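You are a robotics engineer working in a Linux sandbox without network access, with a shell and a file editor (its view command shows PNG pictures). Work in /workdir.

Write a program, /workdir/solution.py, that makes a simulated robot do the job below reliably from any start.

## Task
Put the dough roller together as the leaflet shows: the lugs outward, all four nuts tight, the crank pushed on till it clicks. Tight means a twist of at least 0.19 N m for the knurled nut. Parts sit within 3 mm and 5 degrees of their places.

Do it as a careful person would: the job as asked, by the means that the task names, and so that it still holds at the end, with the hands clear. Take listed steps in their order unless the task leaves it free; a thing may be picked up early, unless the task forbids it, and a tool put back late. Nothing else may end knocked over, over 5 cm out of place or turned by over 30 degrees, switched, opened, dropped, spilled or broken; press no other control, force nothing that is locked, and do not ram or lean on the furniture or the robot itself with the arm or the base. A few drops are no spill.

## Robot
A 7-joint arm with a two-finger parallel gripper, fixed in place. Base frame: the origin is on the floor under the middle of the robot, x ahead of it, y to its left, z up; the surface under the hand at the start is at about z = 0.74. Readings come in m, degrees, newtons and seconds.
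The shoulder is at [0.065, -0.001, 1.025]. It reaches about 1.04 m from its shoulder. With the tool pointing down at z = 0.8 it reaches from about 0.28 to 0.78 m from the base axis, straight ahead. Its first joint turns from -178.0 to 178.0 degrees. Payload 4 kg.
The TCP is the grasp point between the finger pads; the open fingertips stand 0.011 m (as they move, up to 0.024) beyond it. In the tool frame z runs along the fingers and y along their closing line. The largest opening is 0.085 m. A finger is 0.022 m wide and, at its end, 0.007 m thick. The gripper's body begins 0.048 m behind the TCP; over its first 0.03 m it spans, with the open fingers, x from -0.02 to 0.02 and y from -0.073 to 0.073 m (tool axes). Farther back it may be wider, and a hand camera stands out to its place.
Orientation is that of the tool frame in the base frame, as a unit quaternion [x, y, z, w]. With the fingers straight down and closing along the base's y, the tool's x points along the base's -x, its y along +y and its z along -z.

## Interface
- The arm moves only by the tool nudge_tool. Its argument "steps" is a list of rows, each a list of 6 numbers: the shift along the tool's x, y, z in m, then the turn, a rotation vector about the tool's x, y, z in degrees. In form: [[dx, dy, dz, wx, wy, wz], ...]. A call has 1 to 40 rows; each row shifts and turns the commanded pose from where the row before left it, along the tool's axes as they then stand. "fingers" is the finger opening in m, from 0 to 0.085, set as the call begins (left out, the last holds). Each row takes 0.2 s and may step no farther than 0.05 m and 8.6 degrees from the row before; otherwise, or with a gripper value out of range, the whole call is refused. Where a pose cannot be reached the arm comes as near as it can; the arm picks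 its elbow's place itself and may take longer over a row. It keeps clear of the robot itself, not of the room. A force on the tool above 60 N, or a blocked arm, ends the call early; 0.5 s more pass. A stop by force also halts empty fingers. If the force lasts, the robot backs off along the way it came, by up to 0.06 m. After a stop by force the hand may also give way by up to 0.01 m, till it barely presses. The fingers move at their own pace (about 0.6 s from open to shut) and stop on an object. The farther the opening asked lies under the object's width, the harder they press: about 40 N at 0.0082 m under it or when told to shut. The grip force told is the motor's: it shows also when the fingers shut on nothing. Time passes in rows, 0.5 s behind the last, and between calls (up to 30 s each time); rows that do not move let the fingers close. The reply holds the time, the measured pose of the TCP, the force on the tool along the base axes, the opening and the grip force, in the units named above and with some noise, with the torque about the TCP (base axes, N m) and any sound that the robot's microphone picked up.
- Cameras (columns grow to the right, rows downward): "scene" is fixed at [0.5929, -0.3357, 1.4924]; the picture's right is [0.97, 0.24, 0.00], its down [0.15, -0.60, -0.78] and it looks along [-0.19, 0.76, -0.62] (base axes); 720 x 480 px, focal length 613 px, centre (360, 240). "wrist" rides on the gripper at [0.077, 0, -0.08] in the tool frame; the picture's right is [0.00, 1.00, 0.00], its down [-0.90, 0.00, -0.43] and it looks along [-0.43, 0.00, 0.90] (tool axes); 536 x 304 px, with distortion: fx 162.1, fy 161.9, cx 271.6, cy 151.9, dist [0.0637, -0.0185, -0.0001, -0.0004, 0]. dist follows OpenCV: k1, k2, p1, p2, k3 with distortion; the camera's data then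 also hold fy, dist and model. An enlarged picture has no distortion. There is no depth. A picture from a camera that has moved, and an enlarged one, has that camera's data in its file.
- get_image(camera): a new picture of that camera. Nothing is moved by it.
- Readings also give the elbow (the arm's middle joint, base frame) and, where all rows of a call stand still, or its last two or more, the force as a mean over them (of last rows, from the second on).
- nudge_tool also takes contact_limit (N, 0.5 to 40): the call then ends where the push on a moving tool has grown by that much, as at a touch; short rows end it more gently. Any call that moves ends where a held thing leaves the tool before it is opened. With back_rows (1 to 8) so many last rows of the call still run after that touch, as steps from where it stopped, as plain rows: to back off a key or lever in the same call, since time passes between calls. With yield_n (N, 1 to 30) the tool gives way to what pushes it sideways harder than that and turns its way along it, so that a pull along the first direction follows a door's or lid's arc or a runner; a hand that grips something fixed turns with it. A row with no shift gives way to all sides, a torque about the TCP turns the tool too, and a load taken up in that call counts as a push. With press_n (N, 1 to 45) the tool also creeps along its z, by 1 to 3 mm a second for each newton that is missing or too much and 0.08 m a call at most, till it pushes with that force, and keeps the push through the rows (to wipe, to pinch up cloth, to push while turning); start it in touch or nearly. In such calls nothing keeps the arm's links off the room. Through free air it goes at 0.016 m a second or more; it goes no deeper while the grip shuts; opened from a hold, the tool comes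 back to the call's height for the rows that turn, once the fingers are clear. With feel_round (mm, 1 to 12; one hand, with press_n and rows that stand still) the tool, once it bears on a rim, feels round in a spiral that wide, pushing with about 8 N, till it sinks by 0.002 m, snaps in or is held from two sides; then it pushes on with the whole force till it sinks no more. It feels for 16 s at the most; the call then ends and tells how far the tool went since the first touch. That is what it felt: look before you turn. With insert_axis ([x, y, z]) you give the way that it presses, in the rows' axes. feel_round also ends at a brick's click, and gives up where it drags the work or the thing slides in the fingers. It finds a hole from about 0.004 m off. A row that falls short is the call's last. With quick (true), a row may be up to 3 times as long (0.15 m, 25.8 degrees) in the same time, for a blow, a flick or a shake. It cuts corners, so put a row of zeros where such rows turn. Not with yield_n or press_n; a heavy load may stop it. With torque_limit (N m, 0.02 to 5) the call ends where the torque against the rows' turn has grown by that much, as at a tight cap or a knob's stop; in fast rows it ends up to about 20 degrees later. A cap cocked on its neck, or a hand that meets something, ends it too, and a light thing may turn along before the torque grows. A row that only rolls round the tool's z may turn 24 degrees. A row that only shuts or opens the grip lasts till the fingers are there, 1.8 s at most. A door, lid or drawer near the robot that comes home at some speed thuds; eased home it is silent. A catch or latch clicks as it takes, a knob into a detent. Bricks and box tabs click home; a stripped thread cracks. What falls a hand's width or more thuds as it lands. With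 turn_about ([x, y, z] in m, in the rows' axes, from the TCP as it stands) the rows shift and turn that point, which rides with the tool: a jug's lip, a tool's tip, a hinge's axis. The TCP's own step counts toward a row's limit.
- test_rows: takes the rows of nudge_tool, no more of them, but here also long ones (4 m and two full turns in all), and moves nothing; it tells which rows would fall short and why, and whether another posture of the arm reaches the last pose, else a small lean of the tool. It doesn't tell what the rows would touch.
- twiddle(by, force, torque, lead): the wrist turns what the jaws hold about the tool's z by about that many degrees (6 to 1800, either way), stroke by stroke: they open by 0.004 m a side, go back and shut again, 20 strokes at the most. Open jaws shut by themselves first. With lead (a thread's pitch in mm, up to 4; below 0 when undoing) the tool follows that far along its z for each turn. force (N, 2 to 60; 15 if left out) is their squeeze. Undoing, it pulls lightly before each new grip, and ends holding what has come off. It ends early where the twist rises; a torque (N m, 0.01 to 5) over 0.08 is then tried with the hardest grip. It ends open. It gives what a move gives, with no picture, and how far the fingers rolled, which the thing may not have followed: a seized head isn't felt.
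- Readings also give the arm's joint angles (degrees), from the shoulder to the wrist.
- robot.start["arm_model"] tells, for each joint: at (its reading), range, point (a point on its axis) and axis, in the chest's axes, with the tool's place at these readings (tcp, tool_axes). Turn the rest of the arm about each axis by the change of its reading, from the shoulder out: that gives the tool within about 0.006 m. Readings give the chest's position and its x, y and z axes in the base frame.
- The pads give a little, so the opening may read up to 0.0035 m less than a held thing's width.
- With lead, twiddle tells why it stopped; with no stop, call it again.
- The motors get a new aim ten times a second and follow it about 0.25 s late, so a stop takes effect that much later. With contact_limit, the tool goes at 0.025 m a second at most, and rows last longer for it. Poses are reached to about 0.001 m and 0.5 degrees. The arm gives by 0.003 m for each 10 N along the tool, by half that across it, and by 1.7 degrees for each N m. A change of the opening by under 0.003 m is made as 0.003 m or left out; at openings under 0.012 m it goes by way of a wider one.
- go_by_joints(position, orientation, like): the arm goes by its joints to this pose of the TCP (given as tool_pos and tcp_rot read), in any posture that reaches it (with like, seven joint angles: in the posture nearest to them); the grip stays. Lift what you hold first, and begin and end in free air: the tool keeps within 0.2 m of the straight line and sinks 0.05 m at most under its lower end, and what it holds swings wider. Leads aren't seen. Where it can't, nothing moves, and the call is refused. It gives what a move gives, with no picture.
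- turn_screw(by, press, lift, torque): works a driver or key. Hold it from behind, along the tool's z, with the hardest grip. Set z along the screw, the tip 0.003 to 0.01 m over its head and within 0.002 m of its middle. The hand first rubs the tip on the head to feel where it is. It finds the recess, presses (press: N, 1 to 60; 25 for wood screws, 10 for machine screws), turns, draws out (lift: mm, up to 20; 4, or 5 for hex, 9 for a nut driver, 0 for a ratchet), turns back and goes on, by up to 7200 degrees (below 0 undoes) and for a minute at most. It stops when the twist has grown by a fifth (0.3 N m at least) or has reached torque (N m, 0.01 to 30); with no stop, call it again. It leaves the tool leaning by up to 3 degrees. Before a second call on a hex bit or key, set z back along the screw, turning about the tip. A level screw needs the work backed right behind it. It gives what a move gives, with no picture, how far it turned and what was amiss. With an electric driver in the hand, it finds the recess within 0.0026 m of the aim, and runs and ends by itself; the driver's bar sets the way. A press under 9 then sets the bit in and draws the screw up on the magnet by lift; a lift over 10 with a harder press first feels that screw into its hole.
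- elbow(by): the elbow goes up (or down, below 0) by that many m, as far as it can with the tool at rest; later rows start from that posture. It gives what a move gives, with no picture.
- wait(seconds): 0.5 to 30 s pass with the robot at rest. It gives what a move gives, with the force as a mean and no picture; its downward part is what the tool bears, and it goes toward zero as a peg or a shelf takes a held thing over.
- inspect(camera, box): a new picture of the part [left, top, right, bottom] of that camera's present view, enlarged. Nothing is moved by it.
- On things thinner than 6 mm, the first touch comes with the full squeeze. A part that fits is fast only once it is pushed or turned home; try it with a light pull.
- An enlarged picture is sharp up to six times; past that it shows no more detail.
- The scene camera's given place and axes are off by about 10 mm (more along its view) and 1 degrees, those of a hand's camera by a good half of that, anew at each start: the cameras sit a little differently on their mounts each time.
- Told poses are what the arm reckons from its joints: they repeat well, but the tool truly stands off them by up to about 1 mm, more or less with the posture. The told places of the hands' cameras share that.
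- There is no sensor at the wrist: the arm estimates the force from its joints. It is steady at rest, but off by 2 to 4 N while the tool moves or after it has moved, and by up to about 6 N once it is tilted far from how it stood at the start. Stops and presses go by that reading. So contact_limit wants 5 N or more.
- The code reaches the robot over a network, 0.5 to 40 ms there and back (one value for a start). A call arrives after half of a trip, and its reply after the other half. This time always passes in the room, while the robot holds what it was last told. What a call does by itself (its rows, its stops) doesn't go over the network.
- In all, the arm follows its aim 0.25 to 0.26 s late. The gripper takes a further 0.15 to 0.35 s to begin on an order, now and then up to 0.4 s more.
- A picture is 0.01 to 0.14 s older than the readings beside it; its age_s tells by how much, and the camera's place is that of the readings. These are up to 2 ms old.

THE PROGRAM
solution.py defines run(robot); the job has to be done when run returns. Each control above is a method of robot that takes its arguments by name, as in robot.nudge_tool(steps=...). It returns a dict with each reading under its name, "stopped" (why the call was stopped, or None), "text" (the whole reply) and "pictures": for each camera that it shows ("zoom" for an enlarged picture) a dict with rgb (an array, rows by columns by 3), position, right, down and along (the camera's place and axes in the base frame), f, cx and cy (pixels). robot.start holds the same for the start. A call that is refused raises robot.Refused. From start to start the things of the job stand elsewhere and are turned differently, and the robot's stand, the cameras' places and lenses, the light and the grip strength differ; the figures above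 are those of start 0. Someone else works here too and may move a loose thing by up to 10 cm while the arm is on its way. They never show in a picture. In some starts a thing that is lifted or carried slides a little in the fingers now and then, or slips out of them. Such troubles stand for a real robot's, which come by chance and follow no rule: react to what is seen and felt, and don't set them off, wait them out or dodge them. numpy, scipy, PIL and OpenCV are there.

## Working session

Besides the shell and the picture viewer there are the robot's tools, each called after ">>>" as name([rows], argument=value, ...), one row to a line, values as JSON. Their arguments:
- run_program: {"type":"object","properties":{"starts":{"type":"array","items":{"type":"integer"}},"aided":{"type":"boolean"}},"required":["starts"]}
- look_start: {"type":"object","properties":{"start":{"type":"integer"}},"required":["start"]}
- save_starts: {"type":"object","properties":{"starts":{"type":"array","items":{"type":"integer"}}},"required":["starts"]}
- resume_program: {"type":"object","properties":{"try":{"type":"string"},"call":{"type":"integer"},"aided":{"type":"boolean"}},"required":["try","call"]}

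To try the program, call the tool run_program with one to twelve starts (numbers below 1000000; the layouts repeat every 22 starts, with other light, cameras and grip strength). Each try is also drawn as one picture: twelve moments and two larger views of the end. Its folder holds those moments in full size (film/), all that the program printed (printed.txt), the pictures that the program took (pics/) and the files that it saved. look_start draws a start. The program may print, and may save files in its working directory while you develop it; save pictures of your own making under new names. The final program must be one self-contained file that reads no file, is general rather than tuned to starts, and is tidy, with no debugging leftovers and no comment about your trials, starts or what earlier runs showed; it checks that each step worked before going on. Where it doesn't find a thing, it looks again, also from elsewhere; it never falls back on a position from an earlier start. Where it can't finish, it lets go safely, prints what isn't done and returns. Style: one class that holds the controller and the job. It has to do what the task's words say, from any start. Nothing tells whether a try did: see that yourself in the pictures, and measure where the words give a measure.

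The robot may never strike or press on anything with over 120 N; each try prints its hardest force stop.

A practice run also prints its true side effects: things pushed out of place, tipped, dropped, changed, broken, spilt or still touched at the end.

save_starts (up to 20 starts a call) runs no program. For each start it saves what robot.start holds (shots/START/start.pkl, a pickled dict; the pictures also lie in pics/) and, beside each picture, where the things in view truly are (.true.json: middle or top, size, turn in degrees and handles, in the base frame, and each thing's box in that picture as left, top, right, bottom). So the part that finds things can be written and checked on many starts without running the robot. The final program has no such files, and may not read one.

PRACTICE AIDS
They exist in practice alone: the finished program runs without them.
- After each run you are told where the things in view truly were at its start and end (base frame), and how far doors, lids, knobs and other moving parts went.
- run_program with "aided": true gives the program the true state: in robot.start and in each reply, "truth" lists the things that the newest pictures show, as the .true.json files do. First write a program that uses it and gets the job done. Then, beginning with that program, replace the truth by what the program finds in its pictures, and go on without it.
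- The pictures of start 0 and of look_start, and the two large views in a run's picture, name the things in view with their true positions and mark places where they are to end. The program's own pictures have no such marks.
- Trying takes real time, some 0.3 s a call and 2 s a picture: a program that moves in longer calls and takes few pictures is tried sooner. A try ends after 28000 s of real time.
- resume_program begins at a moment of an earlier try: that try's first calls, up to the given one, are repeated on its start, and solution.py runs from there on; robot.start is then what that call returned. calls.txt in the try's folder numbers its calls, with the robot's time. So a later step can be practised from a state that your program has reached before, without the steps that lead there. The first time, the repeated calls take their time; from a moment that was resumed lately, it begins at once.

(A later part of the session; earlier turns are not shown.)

View /workdir/dev/m.png

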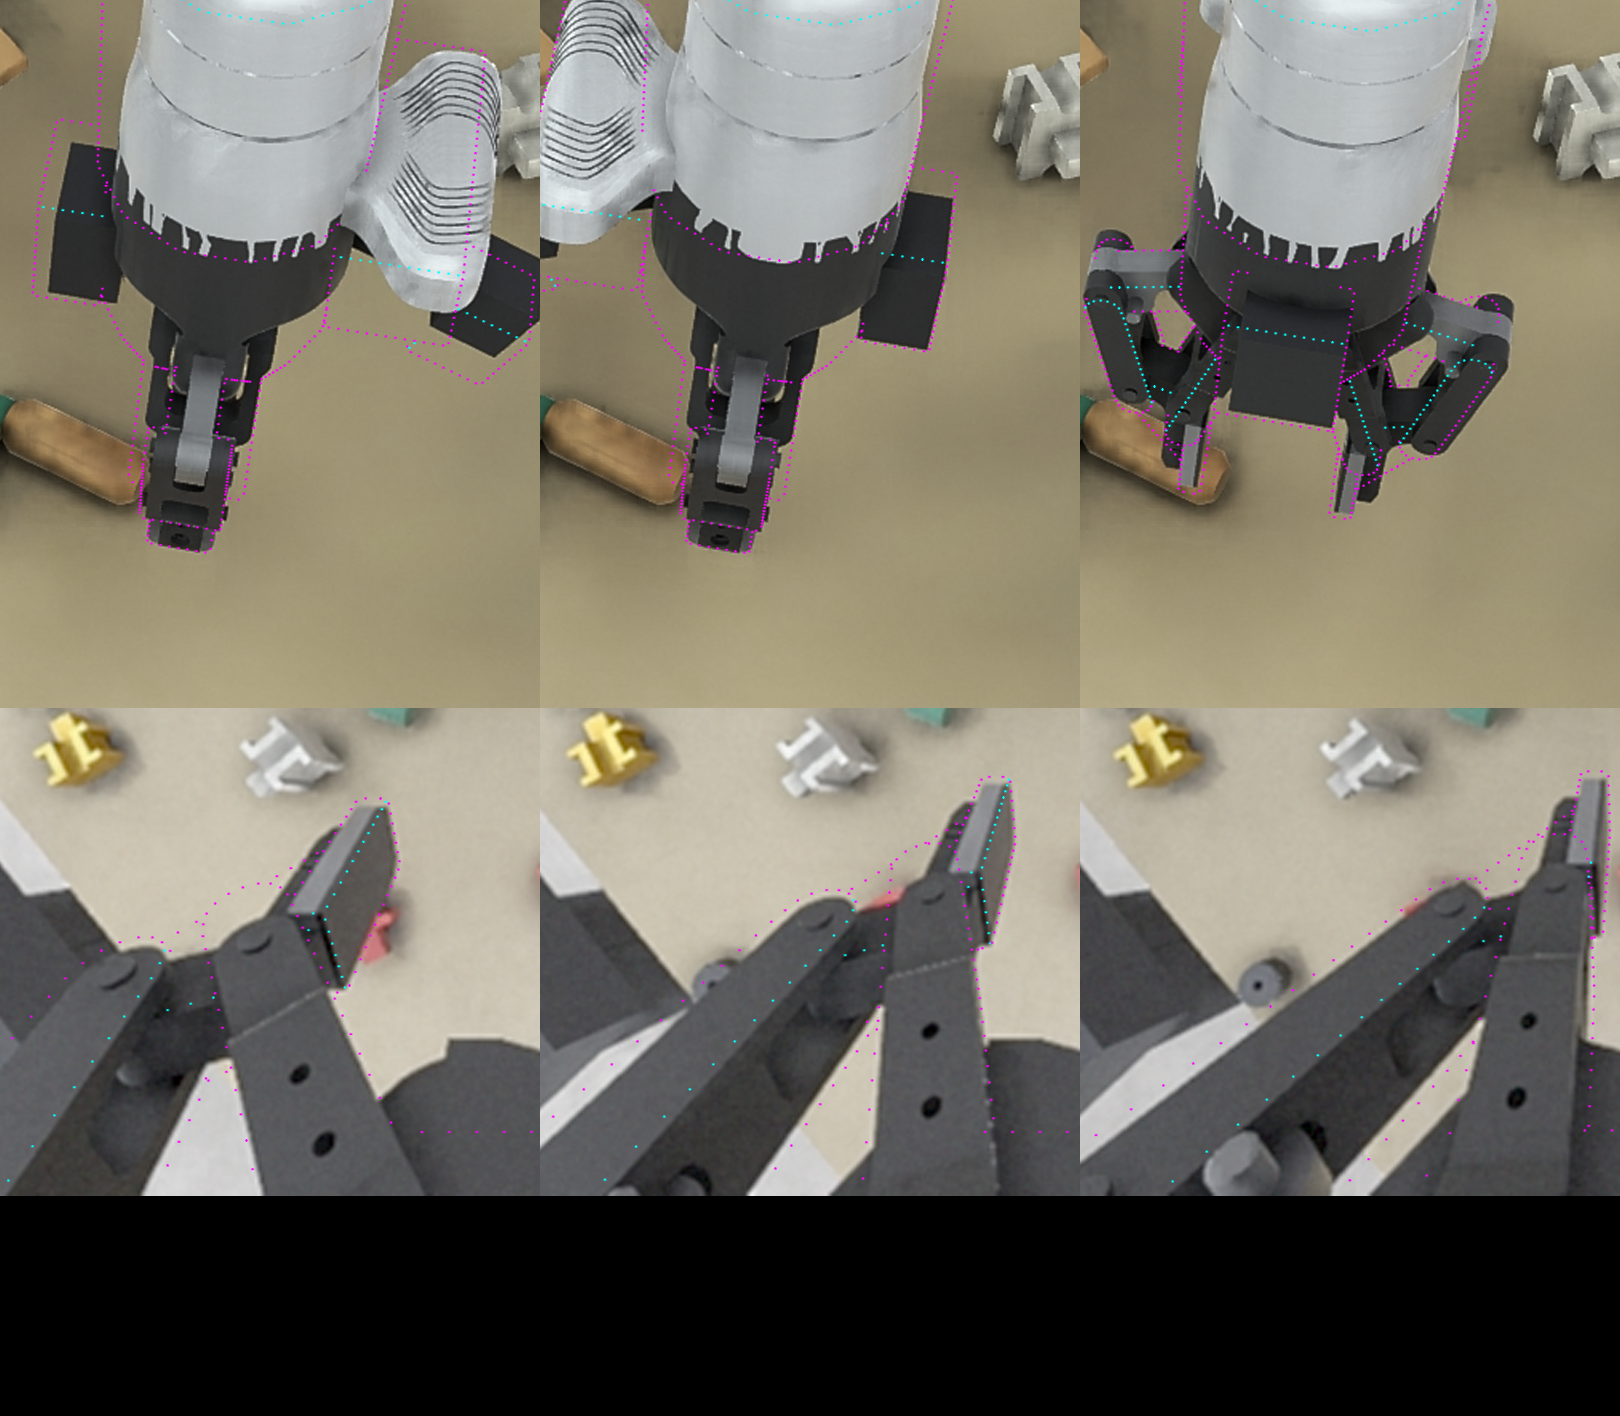

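```bash
cd /workdir && ls -la . src dev && cat src/a_head.py src/b_geom.py
```

```text
.:
total 44
drwxr-xr-x  8 agent agent 4096 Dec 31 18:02 .
drwxr-xr-x 22 root  root  4096 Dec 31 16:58 ..
drwxr-xr-x  2 agent agent 4096 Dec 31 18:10 dev
drwxr-xr-x  2 agent agent 4096 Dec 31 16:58 pics
drwxr-xr-x  7 agent agent 4096 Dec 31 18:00 runs
drwxr-xr-x 22 agent agent 4096 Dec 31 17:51 shots
-rw-r--r--  1 agent agent 4999 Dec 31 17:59 solution.py
drwxr-xr-x  2 agent agent 4096 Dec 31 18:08 src
drwxr-xr-x  3 agent agent 4096 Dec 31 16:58 start0

dev:
total 11260
drwxr-xr-x 2 agent agent    4096 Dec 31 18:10 .
drwxr-xr-x 8 agent agent    4096 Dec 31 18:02 ..
-rw-r--r-- 1 agent agent    3057 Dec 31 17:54 base.py
-rw-r--r-- 1 agent agent    1221 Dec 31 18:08 chkhand.py
-rw-r--r-- 1 agent agent    1254 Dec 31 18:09 colours.py
-rw-r--r-- 1 agent agent     920 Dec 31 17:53 e1.py
-rw-r--r-- 1 agent agent    2578 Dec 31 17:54 e2.py
-rw-r--r-- 1 agent agent    2840 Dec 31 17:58 e3.py
-rw-r--r-- 1 agent agent    1942 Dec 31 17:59 e4.py
-rw-r--r-- 1 agent agent     641 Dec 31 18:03 f0.pkl
-rw-r--r-- 1 agent agent    1009 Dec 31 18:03 f1.pkl
-rw-r--r-- 1 agent agent    2338 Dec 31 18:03 fitframe.py
-rw-r--r-- 1 agent agent     963 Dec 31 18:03 fitframe2.py
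-rw-r--r-- 1 agent agent    2001 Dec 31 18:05 fitframe3.py
-rw-r--r-- 1 agent agent    2616 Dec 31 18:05 fitrest.py
-rw-r--r-- 1 agent agent    2253 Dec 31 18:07 fitrest2.py
-rw-r--r-- 1 agent agent    3520 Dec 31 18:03 lib.py
-rw-r--r-- 1 agent agent 1755502 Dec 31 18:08 m.png
-rw-r--r-- 1 agent agent 2789110 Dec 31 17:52 m0.png
-rw-r--r-- 1 agent agent 2928585 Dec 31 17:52 m12.png
-rw-r--r-- 1 agent agent  967250 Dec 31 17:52 m18.png
-rw-r--r-- 1 agent agent     176 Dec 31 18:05 m2.npy
-rw-r--r-- 1 agent agent 2999650 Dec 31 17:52 m6.png
-rw-r--r-- 1 agent agent    1069 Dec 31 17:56 mont.py
-rw-r--r-- 1 agent agent    1517 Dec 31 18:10 t_frame.py

src:
total 44
drwxr-xr-x 2 agent agent  4096 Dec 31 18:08 .
drwxr-xr-x 8 agent agent  4096 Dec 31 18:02 ..
-rw-r--r-- 1 agent agent   638 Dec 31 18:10 a_head.py
-rw-r--r-- 1 agent agent  7120 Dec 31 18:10 b_geom.py
-rw-r--r-- 1 agent agent  6559 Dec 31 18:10 c_models.py
-rw-r--r-- 1 agent agent 13555 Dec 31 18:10 d_vision.py
"""Puts the dough roller together as its leaflet shows.

Every thing is modelled as a few convex solids. The models serve three ends: their edges are fitted
to the pictures of the hand camera, they hide one another in those pictures, and they keep the hand
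clear of the room. Lengths are in metres unless marked mm; poses are 4 x 4 matrices.
"""
from functools import lru_cache
from itertools import product
from types import SimpleNamespace as Record

import cv2
import numpy as np
from scipy.spatial import ConvexHull
from scipy.spatial.transform import Rotation

MM = 0.001
COLOURS = ("green", "red", "brass", "pale", "black", "wood")


# ---------------------------------------------------------------- poses

def shift(x=0.0, y=0.0, z=0.0):
    pose = np.eye(4)
    pose[:3, 3] = x, y, z
    return pose


def turn(axis, degrees):
    i, j = {"x": (1, 2), "y": (2, 0), "z": (0, 1)}[axis]
    c, s = np.cos(np.radians(degrees)), np.sin(np.radians(degrees))
    pose = np.eye(4)
    pose[i, i], pose[i, j], pose[j, i], pose[j, j] = c, -s, s, c
    return pose


def twist(vector):
    """The pose of a shift and a rotation vector (radians)."""
    pose = shift(*vector[:3])
    pose[:3, :3] = cv2.Rodrigues(np.array(vector[3:], float))[0]
    return pose


def inverse(pose):
    back = np.eye(4)
    back[:3, :3] = pose[:3, :3].T
    back[:3, 3] = -pose[:3, :3].T @ pose[:3, 3]
    return back


def carry(pose, points):
    return np.asarray(points, float) @ pose[:3, :3].T + pose[:3, 3]


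def rotation_vector(matrix):
    return Rotation.from_matrix(matrix[:3, :3]).as_rotvec()


def gap(a, b):
    """How far two poses lie apart: (metres, degrees)."""
    return (np.linalg.norm(a[:3, 3] - b[:3, 3]),
            np.degrees(np.linalg.norm(rotation_vector(a[:3, :3].T @ b[:3, :3]))))


def wrap(degrees):
    return (degrees + 180.0) % 360.0 - 180.0


def heading(vector):
    return np.degrees(np.arctan2(vector[1], vector[0]))


def hand_down(yaw=0.0, lean=0.0, roll=0.0):
    """Fingers down, camera toward yaw; lean tips the hand toward its camera, roll to the side."""
    return turn("z", yaw) @ turn("x", 180.0 + roll) @ turn("y", -lean)


# ---------------------------------------------------------------- solids (given in mm)

def box(xs, ys, zs, bevel=0.0):
    corners = np.array(list(product(sorted(xs), sorted(ys), sorted(zs))), float)
    if not bevel:
        return corners
    inward = np.sign(corners.mean(0) - corners) * bevel
    return np.vstack([corners + inward * (1 - np.eye(3)[axis]) for axis in range(3)])


def lathe(profile, axis, at=(0.0, 0.0), sides=32):
    """A turned solid; profile holds (place along the axis, radius)."""
    angle = (np.arange(sides) + 0.5) * 2 * np.pi / sides
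    grow = 3 / (2 + np.cos(np.pi / sides))
    points = np.vstack([np.c_[np.full(sides, float(along)), at[0] + grow * radius * np.cos(angle),
                              at[1] + grow * radius * np.sin(angle)] for along, radius in profile])
    return points if axis == "x" else points[:, [1, 2, 0]]


def slab(outline, xs):
    """An outline in y and z, drawn out along x."""
    return np.array([(x, y, z) for x in xs for y, z in outline], float)


def rim(x, y, z, radius, up):
    """The edge of a round hole in a level face."""
    angle = np.linspace(0, 2 * np.pi, 17)
    points = np.c_[x + radius * np.cos(angle), y + radius * np.sin(angle), np.full(17, z)]
    points[:, :2] += (points[:, :2] - (x, y)) * 0.02
    return [(a, b, (0, 0, up)) for a, b in zip(points, points[1:])]


def facets(points):
    """The planes of a convex solid, and its edges with the normals of their two faces."""
    hull = ConvexHull(points)
    planes = hull.equations
    edges = []
    for i, (corners, others) in enumerate(zip(hull.simplices, hull.neighbors)):
        for k, j in enumerate(others):
            if i < j and planes[i, :3] @ planes[j, :3] < 0.99999:
                a, b = points[np.delete(corners, k)]
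                edges.append((a, b, planes[i, :3], planes[j, :3]))
    return planes[np.unique(planes.round(6), axis=0, return_index=True)[1]], edges


def make_shape(solids, colours=("black",), lines=(), hollow=None, spacing=1.5):
    """A shape from convex solids; the last colour named goes for the remaining ones.

    lines are further edges on its faces; hollow tells which points are cut away.
    """
    planes, rows = [], []
    found = [facets(np.asarray(points, float) * MM) for points in solids]
    drawn = [(np.array(a) * MM, np.array(b) * MM, np.array(n, float), np.array(n, float))
             for a, b, n in lines]
    for owner, (faces, edges) in enumerate(found + [(None, drawn)]):
        if faces is not None:
            planes.append(faces)
        for a, b, first, second in edges:
            length = np.linalg.norm(b - a)
            count = max(1, round(length / (spacing * MM)))
            kind = 2 if faces is None else int(first @ second < 0.68)
            rest = np.r_[(b - a) / length, first, second, kind, owner, length / count]
            rows += [np.r_[a + (b - a) * (k + 0.5) / count, rest] for k in range(count)]
    rows = np.array(rows)
    shape = Record(planes=np.vstack(planes), corners=[np.asarray(p, float) * MM for p in solids],
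                   first=np.cumsum([0] + [len(p) for p in planes[:-1]]))
    buried = distances(shape, rows[:, :3]) < 0.02 * MM
    buried &= rows[:, 13:14] != np.arange(len(solids))
    keep = ~buried.any(1)
    if hollow:
        keep &= ~hollow(rows[:, :3] / MM)
    rows = rows[keep | (rows[:, 12] == 2)]
    shape.points, shape.tangents = rows[:, :3], rows[:, 3:6]
    shape.left, shape.right = rows[:, 6:9], rows[:, 9:12]
    shape.sharp, shape.lengths = rows[:, 12] > 0, rows[:, 14]
    shape.colours = np.array([COLOURS.index(name) for name in colours])[
        np.minimum(rows[:, 13].astype(int), len(colours) - 1)]
    corners = np.vstack(shape.corners)
    shape.low, shape.high = corners.min(0), corners.max(0)
    shape.middle = (shape.low + shape.high) / 2
    shape.radius = np.linalg.norm(corners - shape.middle, axis=1).max()
    probes = np.vstack([corners, shape.points])
    shape.probes = probes[np.unique((probes / (3 * MM)).round(), axis=0, return_index=True)[1]]
    return shape


def distances(shape, points):
    """For each point and solid, how far the point lies outside of the solid's planes."""
    return np.maximum.reduceat(points @ shape.planes[:, :3].T + shape.planes[:, 3], shape.first, 1)


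def hidden(shape, points, eye):
    """Which points the shape hides from the eye (all in the shape's frame)."""
    start = points @ shape.planes[:, :3].T + shape.planes[:, 3] + 0.05 * MM
    slope = shape.planes[:, :3] @ eye + shape.planes[:, 3] + 0.05 * MM - start
    slope[slope == 0] = 1e-12
    cross = -start / slope
    enter = np.maximum.reduceat(np.where(slope < 0, cross, 0.0), shape.first, 1)
    leave = np.minimum.reduceat(np.where(slope > 0, cross, 1.0), shape.first, 1)
    return (np.maximum(enter, 0) < np.minimum(leave, 1)).any(1)


def clearance(shape, pose, others, enough=0.02):
    """The least distance between a shape and other (shape, pose) pairs, up to enough."""
    least = enough
    for other, place in others:
        relative = inverse(place) @ pose
        if np.linalg.norm(carry(relative, shape.middle) - other.middle) > shape.radius + other.radius + least:
            continue
        for points, solid in ((carry(relative, shape.probes), other),
                              (carry(inverse(relative), other.probes), shape)):
            points = points[((points > solid.low - least) & (points < solid.high + least)).all(1)]
            if len(points):
                least = min(least, distances(solid, points).min())
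        if least <= 0:
            break
    return least
```

```bash
cd /workdir && cat src/c_models.py src/d_vision.py
```

```text
# ---------------------------------------------------------------- the things (mm)
# The frame's x runs along the rollers toward the crank, its y from the low board to the high one.
# A block's x points to its lug. Rollers and the crank have their origin on the shaft's axis.

CHEEK, STUD, POST_TOP, STUD_TOP = 97.0, 29.0, 156.0, 182.0
SHAFT_END, BORE = 148.0, 16.0
BLOCKS = {"bush": (20.0, 0.6, 12.8), "spacer": (46.0, 17.0, 29.0), "pressure block": (20.0, 7.0, 19.4)}
ROLLERS = {"driving roller": SHAFT_END, "idle roller": 110.0}
COLOUR_OF = {"bush": "brass", "spacer": "pale", "pressure block": "red", "bridge": "green", "nut": "black",
             "crank": "green", "driving roller": "pale", "idle roller": "pale"}
LEAFLET = (420.0, 300.0)


def frame_shape():
    solids = [slab([(31.3, 105.2), (113.6, 125.7), (115.0, 119.9), (32.7, 99.4)], (-88.8, 88.8)),
              slab([(-68.0, 36.7), (-27.4, 65.2), (-24.0, 60.3), (-64.6, 31.8)], (-88.8, 88.8))]
    solids += [lathe([(POST_TOP - 0.1, 3), (STUD_TOP - 1.6, 3), (STUD_TOP - 0.1, 1.9)], "z", at, 12)
               for at in product((-CHEEK, CHEEK), (-STUD, STUD))]
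    solids.append(box((-111.8, 111.8), (-59.8, 59.8), (0, 9.8), 1.0))
    for side in (-1, 1):
        xs = side * CHEEK + np.array([-7.95, 7.95])
        solids.append(box(xs, (-39.9, 39.9), (9.8, 70.1), 0.6))
        solids += [box(xs, (end * 12.45, end * 39.9), (70.1, POST_TOP - 0.1), 0.6) for end in (-1, 1)]
    return make_shape(solids, ["wood"] * 2 + ["pale"] * 4 + ["green"], spacing=2.5)


def block_shape(kind):
    height, lug_low, lug_high = BLOCKS[kind]
    solids = [box((8.5, 13.25), (-18, 18), (0, height)), box((-13.25, -8.5), (-18, 18), (0, height)),
              box((-8.5, 8.5), (-12, 12), (0, height)),
              box((13.25, 31), (-7.45, 7.45), (lug_low, lug_high), 0.8)]
    grooves = {"bush": [(height, 1)], "spacer": [(height, 1), (0, -1)], "pressure block": [(0, -1)]}[kind]
    lines = [((-13.25, y, z), (13.25, y, z), (0, 0, up)) for z, up in grooves for y in (-6.33, 6.33)]
    for (z, up), x in product(grooves, (-13.25, 13.25)):
        arc = [(x, 6.33 * np.cos(a), z - up * 6.33 * np.sin(a)) for a in np.linspace(0, np.pi, 9)]
        lines += [(a, b, (np.sign(x), 0, 0)) for a, b in zip(arc, arc[1:])]

    def hollow(points):
        return np.any([np.hypot(points[:, 1], points[:, 2] - z) < 6.4 for z, _ in grooves], axis=0)

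    return make_shape(solids, [COLOUR_OF[kind]], lines, hollow, 1.0)


def roller_solids(end, phase):
    tooth = slab([(-3.0, 20), (3.0, 20), (1.3, 25.3), (-1.3, 25.3)], (-82.5, -70.8))
    return [lathe([(-69.2, 22), (69.2, 22)], "x", sides=40), lathe([(69.2, 11), (82, 11)], "x", sides=24),
            lathe([(82, 6), (end - 1.5, 6), (end - 0.2, 4.8)], "x", sides=16),
            lathe([(-110, 4.8), (-108.7, 6), (-82.5, 6)], "x", sides=16),
            lathe([(-82.5, 20.6), (-70.8, 20.6)], "x", sides=16)
            ] + [carry(turn("x", 22.5 * k + phase), tooth) for k in range(16)]


def cradle_shape():
    solids = [box((-104, 104), (-72, 72), (0, 6))]
    for side in (-1, 1):
        xs = side * 90, side * 104
        solids.append(box(xs, (-75, 75), (6, 28), 0.7))
        solids += [box(xs, (y + way * 7, y + way * 15), (28, 37), 0.7) for y in (-45, 45) for way in (-1, 1)]
    return make_shape(solids, ["wood"], spacing=2.5)


def bridge_shape():
    bends = np.radians(np.arange(0, 91, 22.5))
    outline = [(sx * (5.9 + 5.1 * np.cos(a)), sy * (36.9 + 5.1 * np.sin(a)))
               for sx in (-1, 1) for sy in (-1, 1) for a in bends]
    holes = [line for y in (-STUD, STUD) for z, up in ((0, -1), (12, 1)) for line in rim(0, y, z, 3.4, up)]
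    return make_shape([[(x, y, z) for x, y in outline for z in (0, 12)]], ["green"], holes, spacing=1.0)


def nut_shape():
    return make_shape([lathe([(4.8, 13.1), (16, 13.1)], "z"), lathe([(0, 7), (4.8, 7)], "z", sides=24)],
                      ["black"], rim(0, 0, 16, 3.3, 1) + rim(0, 0, 0, 3.3, -1), spacing=1.0)


def crank_shape():
    return make_shape([lathe([(0, 12.05), (25.8, 12.05)], "x"), box((17.6, 25.7), (0, 71.8), (-6.2, 6.2), 1.0),
                       lathe([(25.7, 7.9), (31.5, 12.05), (81, 12.05), (86.8, 7.9)], "x", (65.8, 0))],
                      ["green", "green", "wood"], spacing=1.2)


@lru_cache(None)
def shape_of(kind):
    if kind in BLOCKS:
        return block_shape(kind)
    if kind in ROLLERS:
        return make_shape(roller_solids(ROLLERS[kind], 11.25 * (kind == "idle roller")),
                          ["pale"] * 4 + ["black"], spacing=2.0)
    return {"frame": frame_shape, "cradle": cradle_shape, "bridge": bridge_shape, "nut": nut_shape,
            "crank": crank_shape}[kind]()


def finger_rise(opening):
    """How far the fingers move forward as they close to this opening (mm)."""
    return np.sqrt(57.5 ** 2 - (37 - (85 - opening) / 2) ** 2) - 44.0


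@lru_cache(None)
def hand_shape(opening, whole=True):
    """The fingers at this opening (mm) in the tool's frame; whole adds body, cameras and wrist."""
    half, rise = opening / 2, finger_rise(opening)
    swing = np.radians(40.1) - np.arcsin((half - 5.5) / 57.5)
    knee = np.array([30.6, -83.5]) + 31.8 * np.array([np.cos(swing - 0.13), np.sin(swing - 0.13)])
    heel, joint = np.array([half + 25.7, rise - 40]), np.array([half + 7.7, rise - 33.5])

    def link(a, b, radius, width):
        ring = radius * np.array([(np.cos(t), np.sin(t)) for t in np.arange(8) * np.pi / 4])
        return slab(np.vstack([a + ring, b + ring]), (-width, width))

    finger = [box((-11, 11), (half, half + 7.5), (rise - 26.5, rise + 11)),
              slab([(half + 7.5, rise), (half + 12.5, rise - 3), (half + 2, rise - 27), (half + 4, rise - 39),
                    heel + (-2, -6), heel + (6, -1), heel + (4, 5)], (-8, 8)),
              link(joint, np.array([13.2, -77.5]), 6, 19.5), link(heel, knee, 6.5, 13.5),
              link(knee, np.array([30.6, -83.5]), 6.5, 8)]
    solids = finger + [points * (1, -1, 1) for points in finger]
    solids.append(np.vstack([box((-18, 18), (-19, 19), (-63, -64)), lathe([(-85, 37.5), (-105, 38)], "z", sides=12)]))
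    if whole:
        solids += [lathe([(-105, 38), (-150, 39)], "z", sides=12), lathe([(-150, 42), (-260, 46)], "z", sides=12),
                   box((-56, -36), (-18, 18), (-133, -90)), box((36, 74), (-47, 47), (-166, -132)),
                   box((36, 70), (-8, 8), (-115, -95)),
                   carry(shift(77, 0, -80) @ turn("y", -25.4), box((-14, 14), (-14, 14), (-28, 0)))]
    return make_shape(solids, spacing=3.0)


# ---------------------------------------------------------------- pictures

def make_view(picture):
    """A picture without distortion, with its camera's told pose."""
    rgb = np.asarray(picture["rgb"], np.uint8)
    f, cx, cy = picture["f"], picture["cx"] - 0.5, picture["cy"] - 0.5
    if picture.get("dist") is not None:
        lens = np.array([[f, 0, cx], [0, picture.get("fy", f), cy], [0, 0, 1]])
        ideal = np.array([[f, 0, cx], [0, f, cy], [0, 0, 1]])
        rgb = cv2.undistort(rgb, lens, np.array(picture["dist"], float), None, ideal)
    told = shift(*picture["position"])
    u, _, v = np.linalg.svd(np.column_stack([picture["right"], picture["down"], picture["along"]]))
    told[:3, :3] = u @ v
    lab = cv2.cvtColor(rgb.astype(np.float32) / 255, cv2.COLOR_RGB2Lab)
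    return Record(rgb=rgb, lab=cv2.GaussianBlur(lab, (0, 0), 0.7) * np.float32([1, 1.5, 1.5]), f=f,
                  centre=np.array([cx, cy]), size=np.array(rgb.shape[1::-1]), told=told, pose=told,
                  blockers=[], table=None, colours=None)


def ramp(values, low, high):
    return np.clip((values - low) / (high - low), 0, 1)


def paint(view, table=None):
    """Gives each pixel its share of each of COLOURS, judged against the table's colour."""
    logs = np.log(cv2.GaussianBlur(view.rgb.astype(np.float32), (0, 0), 0.8) + 8)
    tone = np.dstack([logs[..., 0] - logs[..., 1], logs[..., 2] - logs[..., 1], logs[..., 1]])
    expected, slack = ((0.09, -0.23), 0.13) if table is None else (table[:2], 0.05)
    tan = (np.abs(tone[..., :2] - expected) < slack).all(2)
    if tan.mean() > 0.08:
        table = np.median(tone[tan], axis=0)
    view.table = np.array([0.09, -0.23, 4.9]) if table is None else table
    warm, blue, light = np.moveaxis(tone - view.table.astype(np.float32), 2, 0)
    green = ramp(-warm, 0.17, 0.35)
    red = ramp(warm, 0.35, 0.6) * ramp(blue, -0.3, -0.1)
    plain = (1 - green) * (1 - red)
    brass = ramp(-blue - 0.8 * warm, 0.15, 0.35) * plain
    grey = ramp(blue, 0.05, 0.12) * plain
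    wood = ramp(warm, 0.06, 0.13) * ramp(-blue, 0.03, 0.12) * plain * (1 - brass)
    view.colours = np.dstack([green, red, brass, grey * ramp(light, -0.8, -0.5),
                              grey * ramp(-light, 0.3, 0.55), wood])
    view.bare = (np.abs(warm) < 0.07) & (np.abs(blue) < 0.08)
    return view


def project(view, points):
    """Pixels of points given in the camera's frame."""
    return view.centre + view.f * points[..., :2] / np.maximum(points[..., 2:], 0.005)


def cast(view, pixels, height):
    """Where the rays through these pixels meet the level plane at that height."""
    pixels = np.asarray(pixels, float)
    rays = np.concatenate([(pixels - view.centre) / view.f, np.ones(pixels.shape[:-1] + (1,))], -1)
    rays = rays @ view.pose[:3, :3].T
    return view.pose[:3, 3] + rays * (height - view.pose[2, 3]) / np.minimum(rays[..., 2:], -1e-3)


def visible_edges(shape, pose, view, most=400, border=3, blocked=True):
    """The shape's edge points that show in the view, with their pixels and edge normals."""
    relative = inverse(view.pose) @ pose
    eye = inverse(relative)[:3, 3]
    sight = eye - shape.points
    sight /= np.linalg.norm(sight, axis=1, keepdims=True)
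    left, right = (shape.left * sight).sum(1), (shape.right * sight).sum(1)
    outline = (left > 0) != (right > 0)
    seen = carry(relative, shape.points)
    pixels = project(view, seen)
    along = project(view, seen + shape.tangents @ relative[:3, :3].T * 1e-4) - pixels
    length = np.linalg.norm(along, axis=1) * 1e4
    keep = outline | (shape.sharp & (np.minimum(left, right) > 0.12))
    keep &= (seen[:, 2] > 0.02) & (pixels > border).all(1) & (pixels < view.size - 1 - border).all(1)
    keep &= length * seen[:, 2] > 0.25 * view.f
    index = np.flatnonzero(keep)
    if len(index):
        run = np.cumsum(length[index] * shape.lengths[index])
        index = index[np.unique((run / max(2.0, run[-1] / (1.5 * most))).astype(int), return_index=True)[1]]
        index = index[~hidden(shape, shape.points[index], eye)]
    for other, place in view.blockers if blocked else ():
        if len(index):
            back = inverse(place)
            index = index[~hidden(other, carry(back @ pose, shape.points[index]), carry(back, view.pose[:3, 3]))]
    normals = along[index, ::-1] * (1, -1) * 1e4 / length[index, None]
    outward = (shape.left[index] + shape.right[index]) @ relative[:3, :3].T
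    normals[((project(view, seen[index] + outward * 1e-4) - pixels[index]) * normals).sum(1) < 0] *= -1
    return Record(points=shape.points[index], pixels=pixels[index], normals=normals,
                  outline=outline[index], scale=view.f / seen[index, 2], index=index)


def sample(image, pixels):
    return cv2.remap(image, pixels.astype(np.float32), None, cv2.INTER_LINEAR, borderMode=cv2.BORDER_REPLICATE)


def edge_peaks(view, edges, reach, count=3):
    """The strongest colour steps along each edge normal: offsets in pixels, and strengths."""
    steps = np.arange(-reach - 2, reach + 3)
    line = edges.pixels[:, None] + steps[None, :, None] * edges.normals[:, None]
    side = (edges.normals[:, ::-1] * (1.2, -1.2))[:, None]
    colours = sum(sample(view.lab, line + k * side) for k in (-1, 0, 1)) / 3
    slope = np.linalg.norm(colours[:, 2:] - colours[:, :-2], axis=2)
    before, at, after = slope[:, :-2], slope[:, 1:-1], slope[:, 2:]
    peaks = np.where((at >= before) & (at > after), at, 0.0)
    offsets = steps[2:-2] + 0.5 * (before - after) / np.minimum(before - 2 * at + after, -1e-6)
    best = np.argsort(-peaks, axis=1)[:, :count]
    return np.take_along_axis(offsets, best, 1), np.take_along_axis(peaks, best, 1)


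def fit_edges(shape, views, place, spread, reaches, start=None, most=400):
    """Finds the numbers x for which the shape's edges meet those of the pictures.

    place(x, view) gives the poses of the shape and of the camera; spread is how far each number is
    expected to lie from zero; reaches are the search widths of the rounds. Also gives the share of
    the edge points that found an edge, and the count of edge points.
    """
    spread = np.asarray(spread, float)
    x = np.zeros(len(spread)) if start is None else np.array(start, float)

    def across(numbers, view, edges):
        pose, camera = place(numbers, view)
        pixels = project(view, carry(inverse(camera) @ pose, edges.points))
        return ((pixels - edges.pixels) * edges.normals).sum(1)

    share, total = 0.0, 0
    for reach in reaches:
        matches = []
        for view in views:
            pose, view.pose = place(x, view)
            edges = visible_edges(shape, pose, view, most)
            if len(edges.points) >= 6:
                pixels = int(np.clip(np.ceil(reach * np.median(edges.scale)), 2, 45))
                matches.append((view, edges, pixels, *edge_peaks(view, edges, pixels)))
        if not matches:
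            return x, 0.0, 0
        slopes = [np.column_stack([across(x + step, view, edges) for step in np.diag(spread * 1e-3)]) * 1e3
                  for view, edges, *_ in matches]
        move = np.zeros(len(x))
        for narrowing in (0.7, 0.5, 0.35, 0.25):
            normal, pull, met = np.eye(len(x)), -(x / spread + move), []
            for (view, edges, pixels, offsets, strengths), slope in zip(matches, slopes):
                misses = offsets - (slope @ move)[:, None]
                trust = strengths ** 2 / (strengths ** 2 + 36)
                weights = trust / (1 + (misses / max(0.7, pixels * narrowing)) ** 2) ** 2
                pick = np.arange(len(misses)), (weights * np.sqrt(strengths)).argmax(1)
                weight = weights[pick] * np.where(edges.outline, 1.0, 0.5)
                normal += slope.T @ (slope * weight[:, None])
                pull += slope.T @ (weight * misses[pick])
                near = np.abs(misses) < np.maximum(1.2, 0.35 * MM * edges.scale)[:, None]
                met.append((trust * near).max(1))
            move += np.linalg.solve(normal, pull)
        x = x + move * spread
        met = np.concatenate(met)
        share, total = met.mean(), len(met)
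    for view in views:
        view.pose = place(x, view)[1]
    return x, share, total


def colour_match(shape, pose, view):
    """How well the shape's outline has its own colour inside and another outside (0 to 1)."""
    edges = visible_edges(shape, pose, view, 200)
    if edges.outline.sum() < 6:
        return 0.0
    step = (np.maximum(1.5, 1.2 * MM * edges.scale)[:, None] * edges.normals)[edges.outline]
    own = shape.colours[edges.index][edges.outline]
    inside, outside = (view.colours[(*np.clip(edges.pixels[edges.outline] + way * step, 0, view.size - 1)
                                     .round().astype(int).T[::-1], own)] for way in (-1, 1))
    return float(np.mean(inside * (1 - 0.7 * outside)))


def slide_templates(shape, view, poses, radius, grain):
    """Slides the shape, in each of these poses, over the picture; gives (score, pose) best first."""
    depth = carry(inverse(view.pose) @ poses[0], shape.middle)[2]
    if depth < 0.03:
        return []
    zoom = min(1.0, depth / view.f / grain)
    lab = cv2.resize(view.lab, None, fx=zoom, fy=zoom, interpolation=cv2.INTER_AREA)
    colours = cv2.resize(view.colours, lab.shape[1::-1], interpolation=cv2.INTER_AREA)
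    dx, dy = (cv2.Sobel(lab, cv2.CV_32F, *order, scale=0.25) for order in ((1, 0), (0, 1)))
    maps = []
    for angle in np.arange(8) * np.pi / 8:
        along = np.linalg.norm(dx * np.cos(angle) + dy * np.sin(angle), axis=2)
        beside = np.linalg.norm(dy * np.cos(angle) - dx * np.sin(angle), axis=2)
        step = np.maximum(along - beside, 0)
        maps.append(cv2.GaussianBlur(step / (step + 8), (0, 0), 0.8))
    reach = int(np.ceil(radius * view.f * zoom / depth))
    maps = np.pad(np.concatenate([maps, np.moveaxis(colours, 2, 0)]).astype(np.float32),
                  ((0, 0), (reach + 4,) * 2, (reach + 4,) * 2))
    windows = np.lib.stride_tricks.sliding_window_view(maps, (2 * reach + 1,) * 2, axis=(1, 2))

    def total(layers, pixels):
        columns, rows = (pixels + 4).round().astype(int).T
        return windows[layers, rows, columns].sum(0)

    found = []
    for pose in poses:
        edges = visible_edges(shape, pose, view, 90)
        rim_points = edges.outline
        if rim_points.sum() < 10:
            continue
        pixels = (edges.pixels + 0.5) * zoom - 0.5
        ways = np.round(np.arctan2(edges.normals[:, 1], edges.normals[:, 0]) * 8 / np.pi).astype(int) % 8
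        own, step = 8 + shape.colours[edges.index][rim_points], 1.5 * edges.normals[rim_points]
        score = total(ways, pixels) / (len(ways) + 10) + 0.6 * (
            total(own, pixels[rim_points] - step) - 0.7 * total(own, pixels[rim_points] + step)) / (len(own) + 10)
        row, column = np.unravel_index(score.argmax(), score.shape)
        middle = carry(pose, shape.middle)
        pixel = project(view, carry(inverse(view.pose), middle)) + (np.array([column, row]) - reach) / zoom
        found.append((score.max(), shift(*cast(view, pixel, middle[2]) - middle) @ pose))
    return sorted(found, key=lambda entry: -entry[0])


def fit_lying(shape, pose, views, reaches, lift=0.0005, tip=1e-5):
    """Fits a shape that lies on something level; gives its pose and a mark from 0 to 1."""
    middle = shift(*carry(pose, shape.middle))

    def place(x, view):
        return middle @ twist(x) @ inverse(middle) @ pose, view.pose

    x, share, count = fit_edges(shape, views, place, [0.005, 0.005, lift, tip, tip, 0.1], reaches)
    pose = place(x, views[0])[0]
    colour = np.mean([colour_match(shape, pose, view) for view in views])
    return pose, float(np.sqrt(share * colour) * count / (count + 10))


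def locate(shape, view, poses, radius, grain=0.001, tries=3):
    """The best fit of a lying shape within radius of any of these poses: (pose, mark)."""
    best, tried = (None, 0.0), []
    for _, pose in slide_templates(shape, view, poses, radius, grain):
        if all(gap(pose, other)[1] > 20 or gap(pose, other)[0] > 8 * grain for other in tried):
            tried.append(pose)
            fit = fit_lying(shape, pose, [view], np.array([3, 2, 1, 0.7]) * grain)
            best = max(best, fit, key=lambda entry: entry[1])
            if len(tried) == tries:
                break
    return best


def blobs(view, colour, height, least=0.5):
    """Patches of a colour as (middle, area) on the level plane at that height, the largest first."""
    mask = (view.colours[..., COLOURS.index(colour)] > least).astype(np.uint8)
    for shape, pose in view.blockers:
        for corners in shape.corners:
            seen = carry(inverse(view.pose) @ pose, corners)
            if (seen[:, 2] > 0.005).any():
                outline = cv2.convexHull(np.clip(project(view, seen), -1e4, 1e4).round().astype(np.int32))
                cv2.fillConvexPoly(mask, outline, 0)
                cv2.polylines(mask, [outline], True, 0, 3)
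    mask = cv2.morphologyEx(mask, cv2.MORPH_CLOSE, np.ones((3, 3), np.uint8))
    _, _, stats, centres = cv2.connectedComponentsWithStats(mask)
    found = []
    for area, centre in zip(stats[1:, cv2.CC_STAT_AREA], centres[1:]):
        middle = cast(view, centre, height)
        depth = carry(inverse(view.pose), middle)[2]
        ray = np.linalg.norm(middle - view.pose[:3, 3])
        if area >= 8 and ray < 2.5:
            found.append((middle, area * depth ** 3 / ray / view.f ** 2))
    return sorted(found, key=lambda entry: -entry[1])
```

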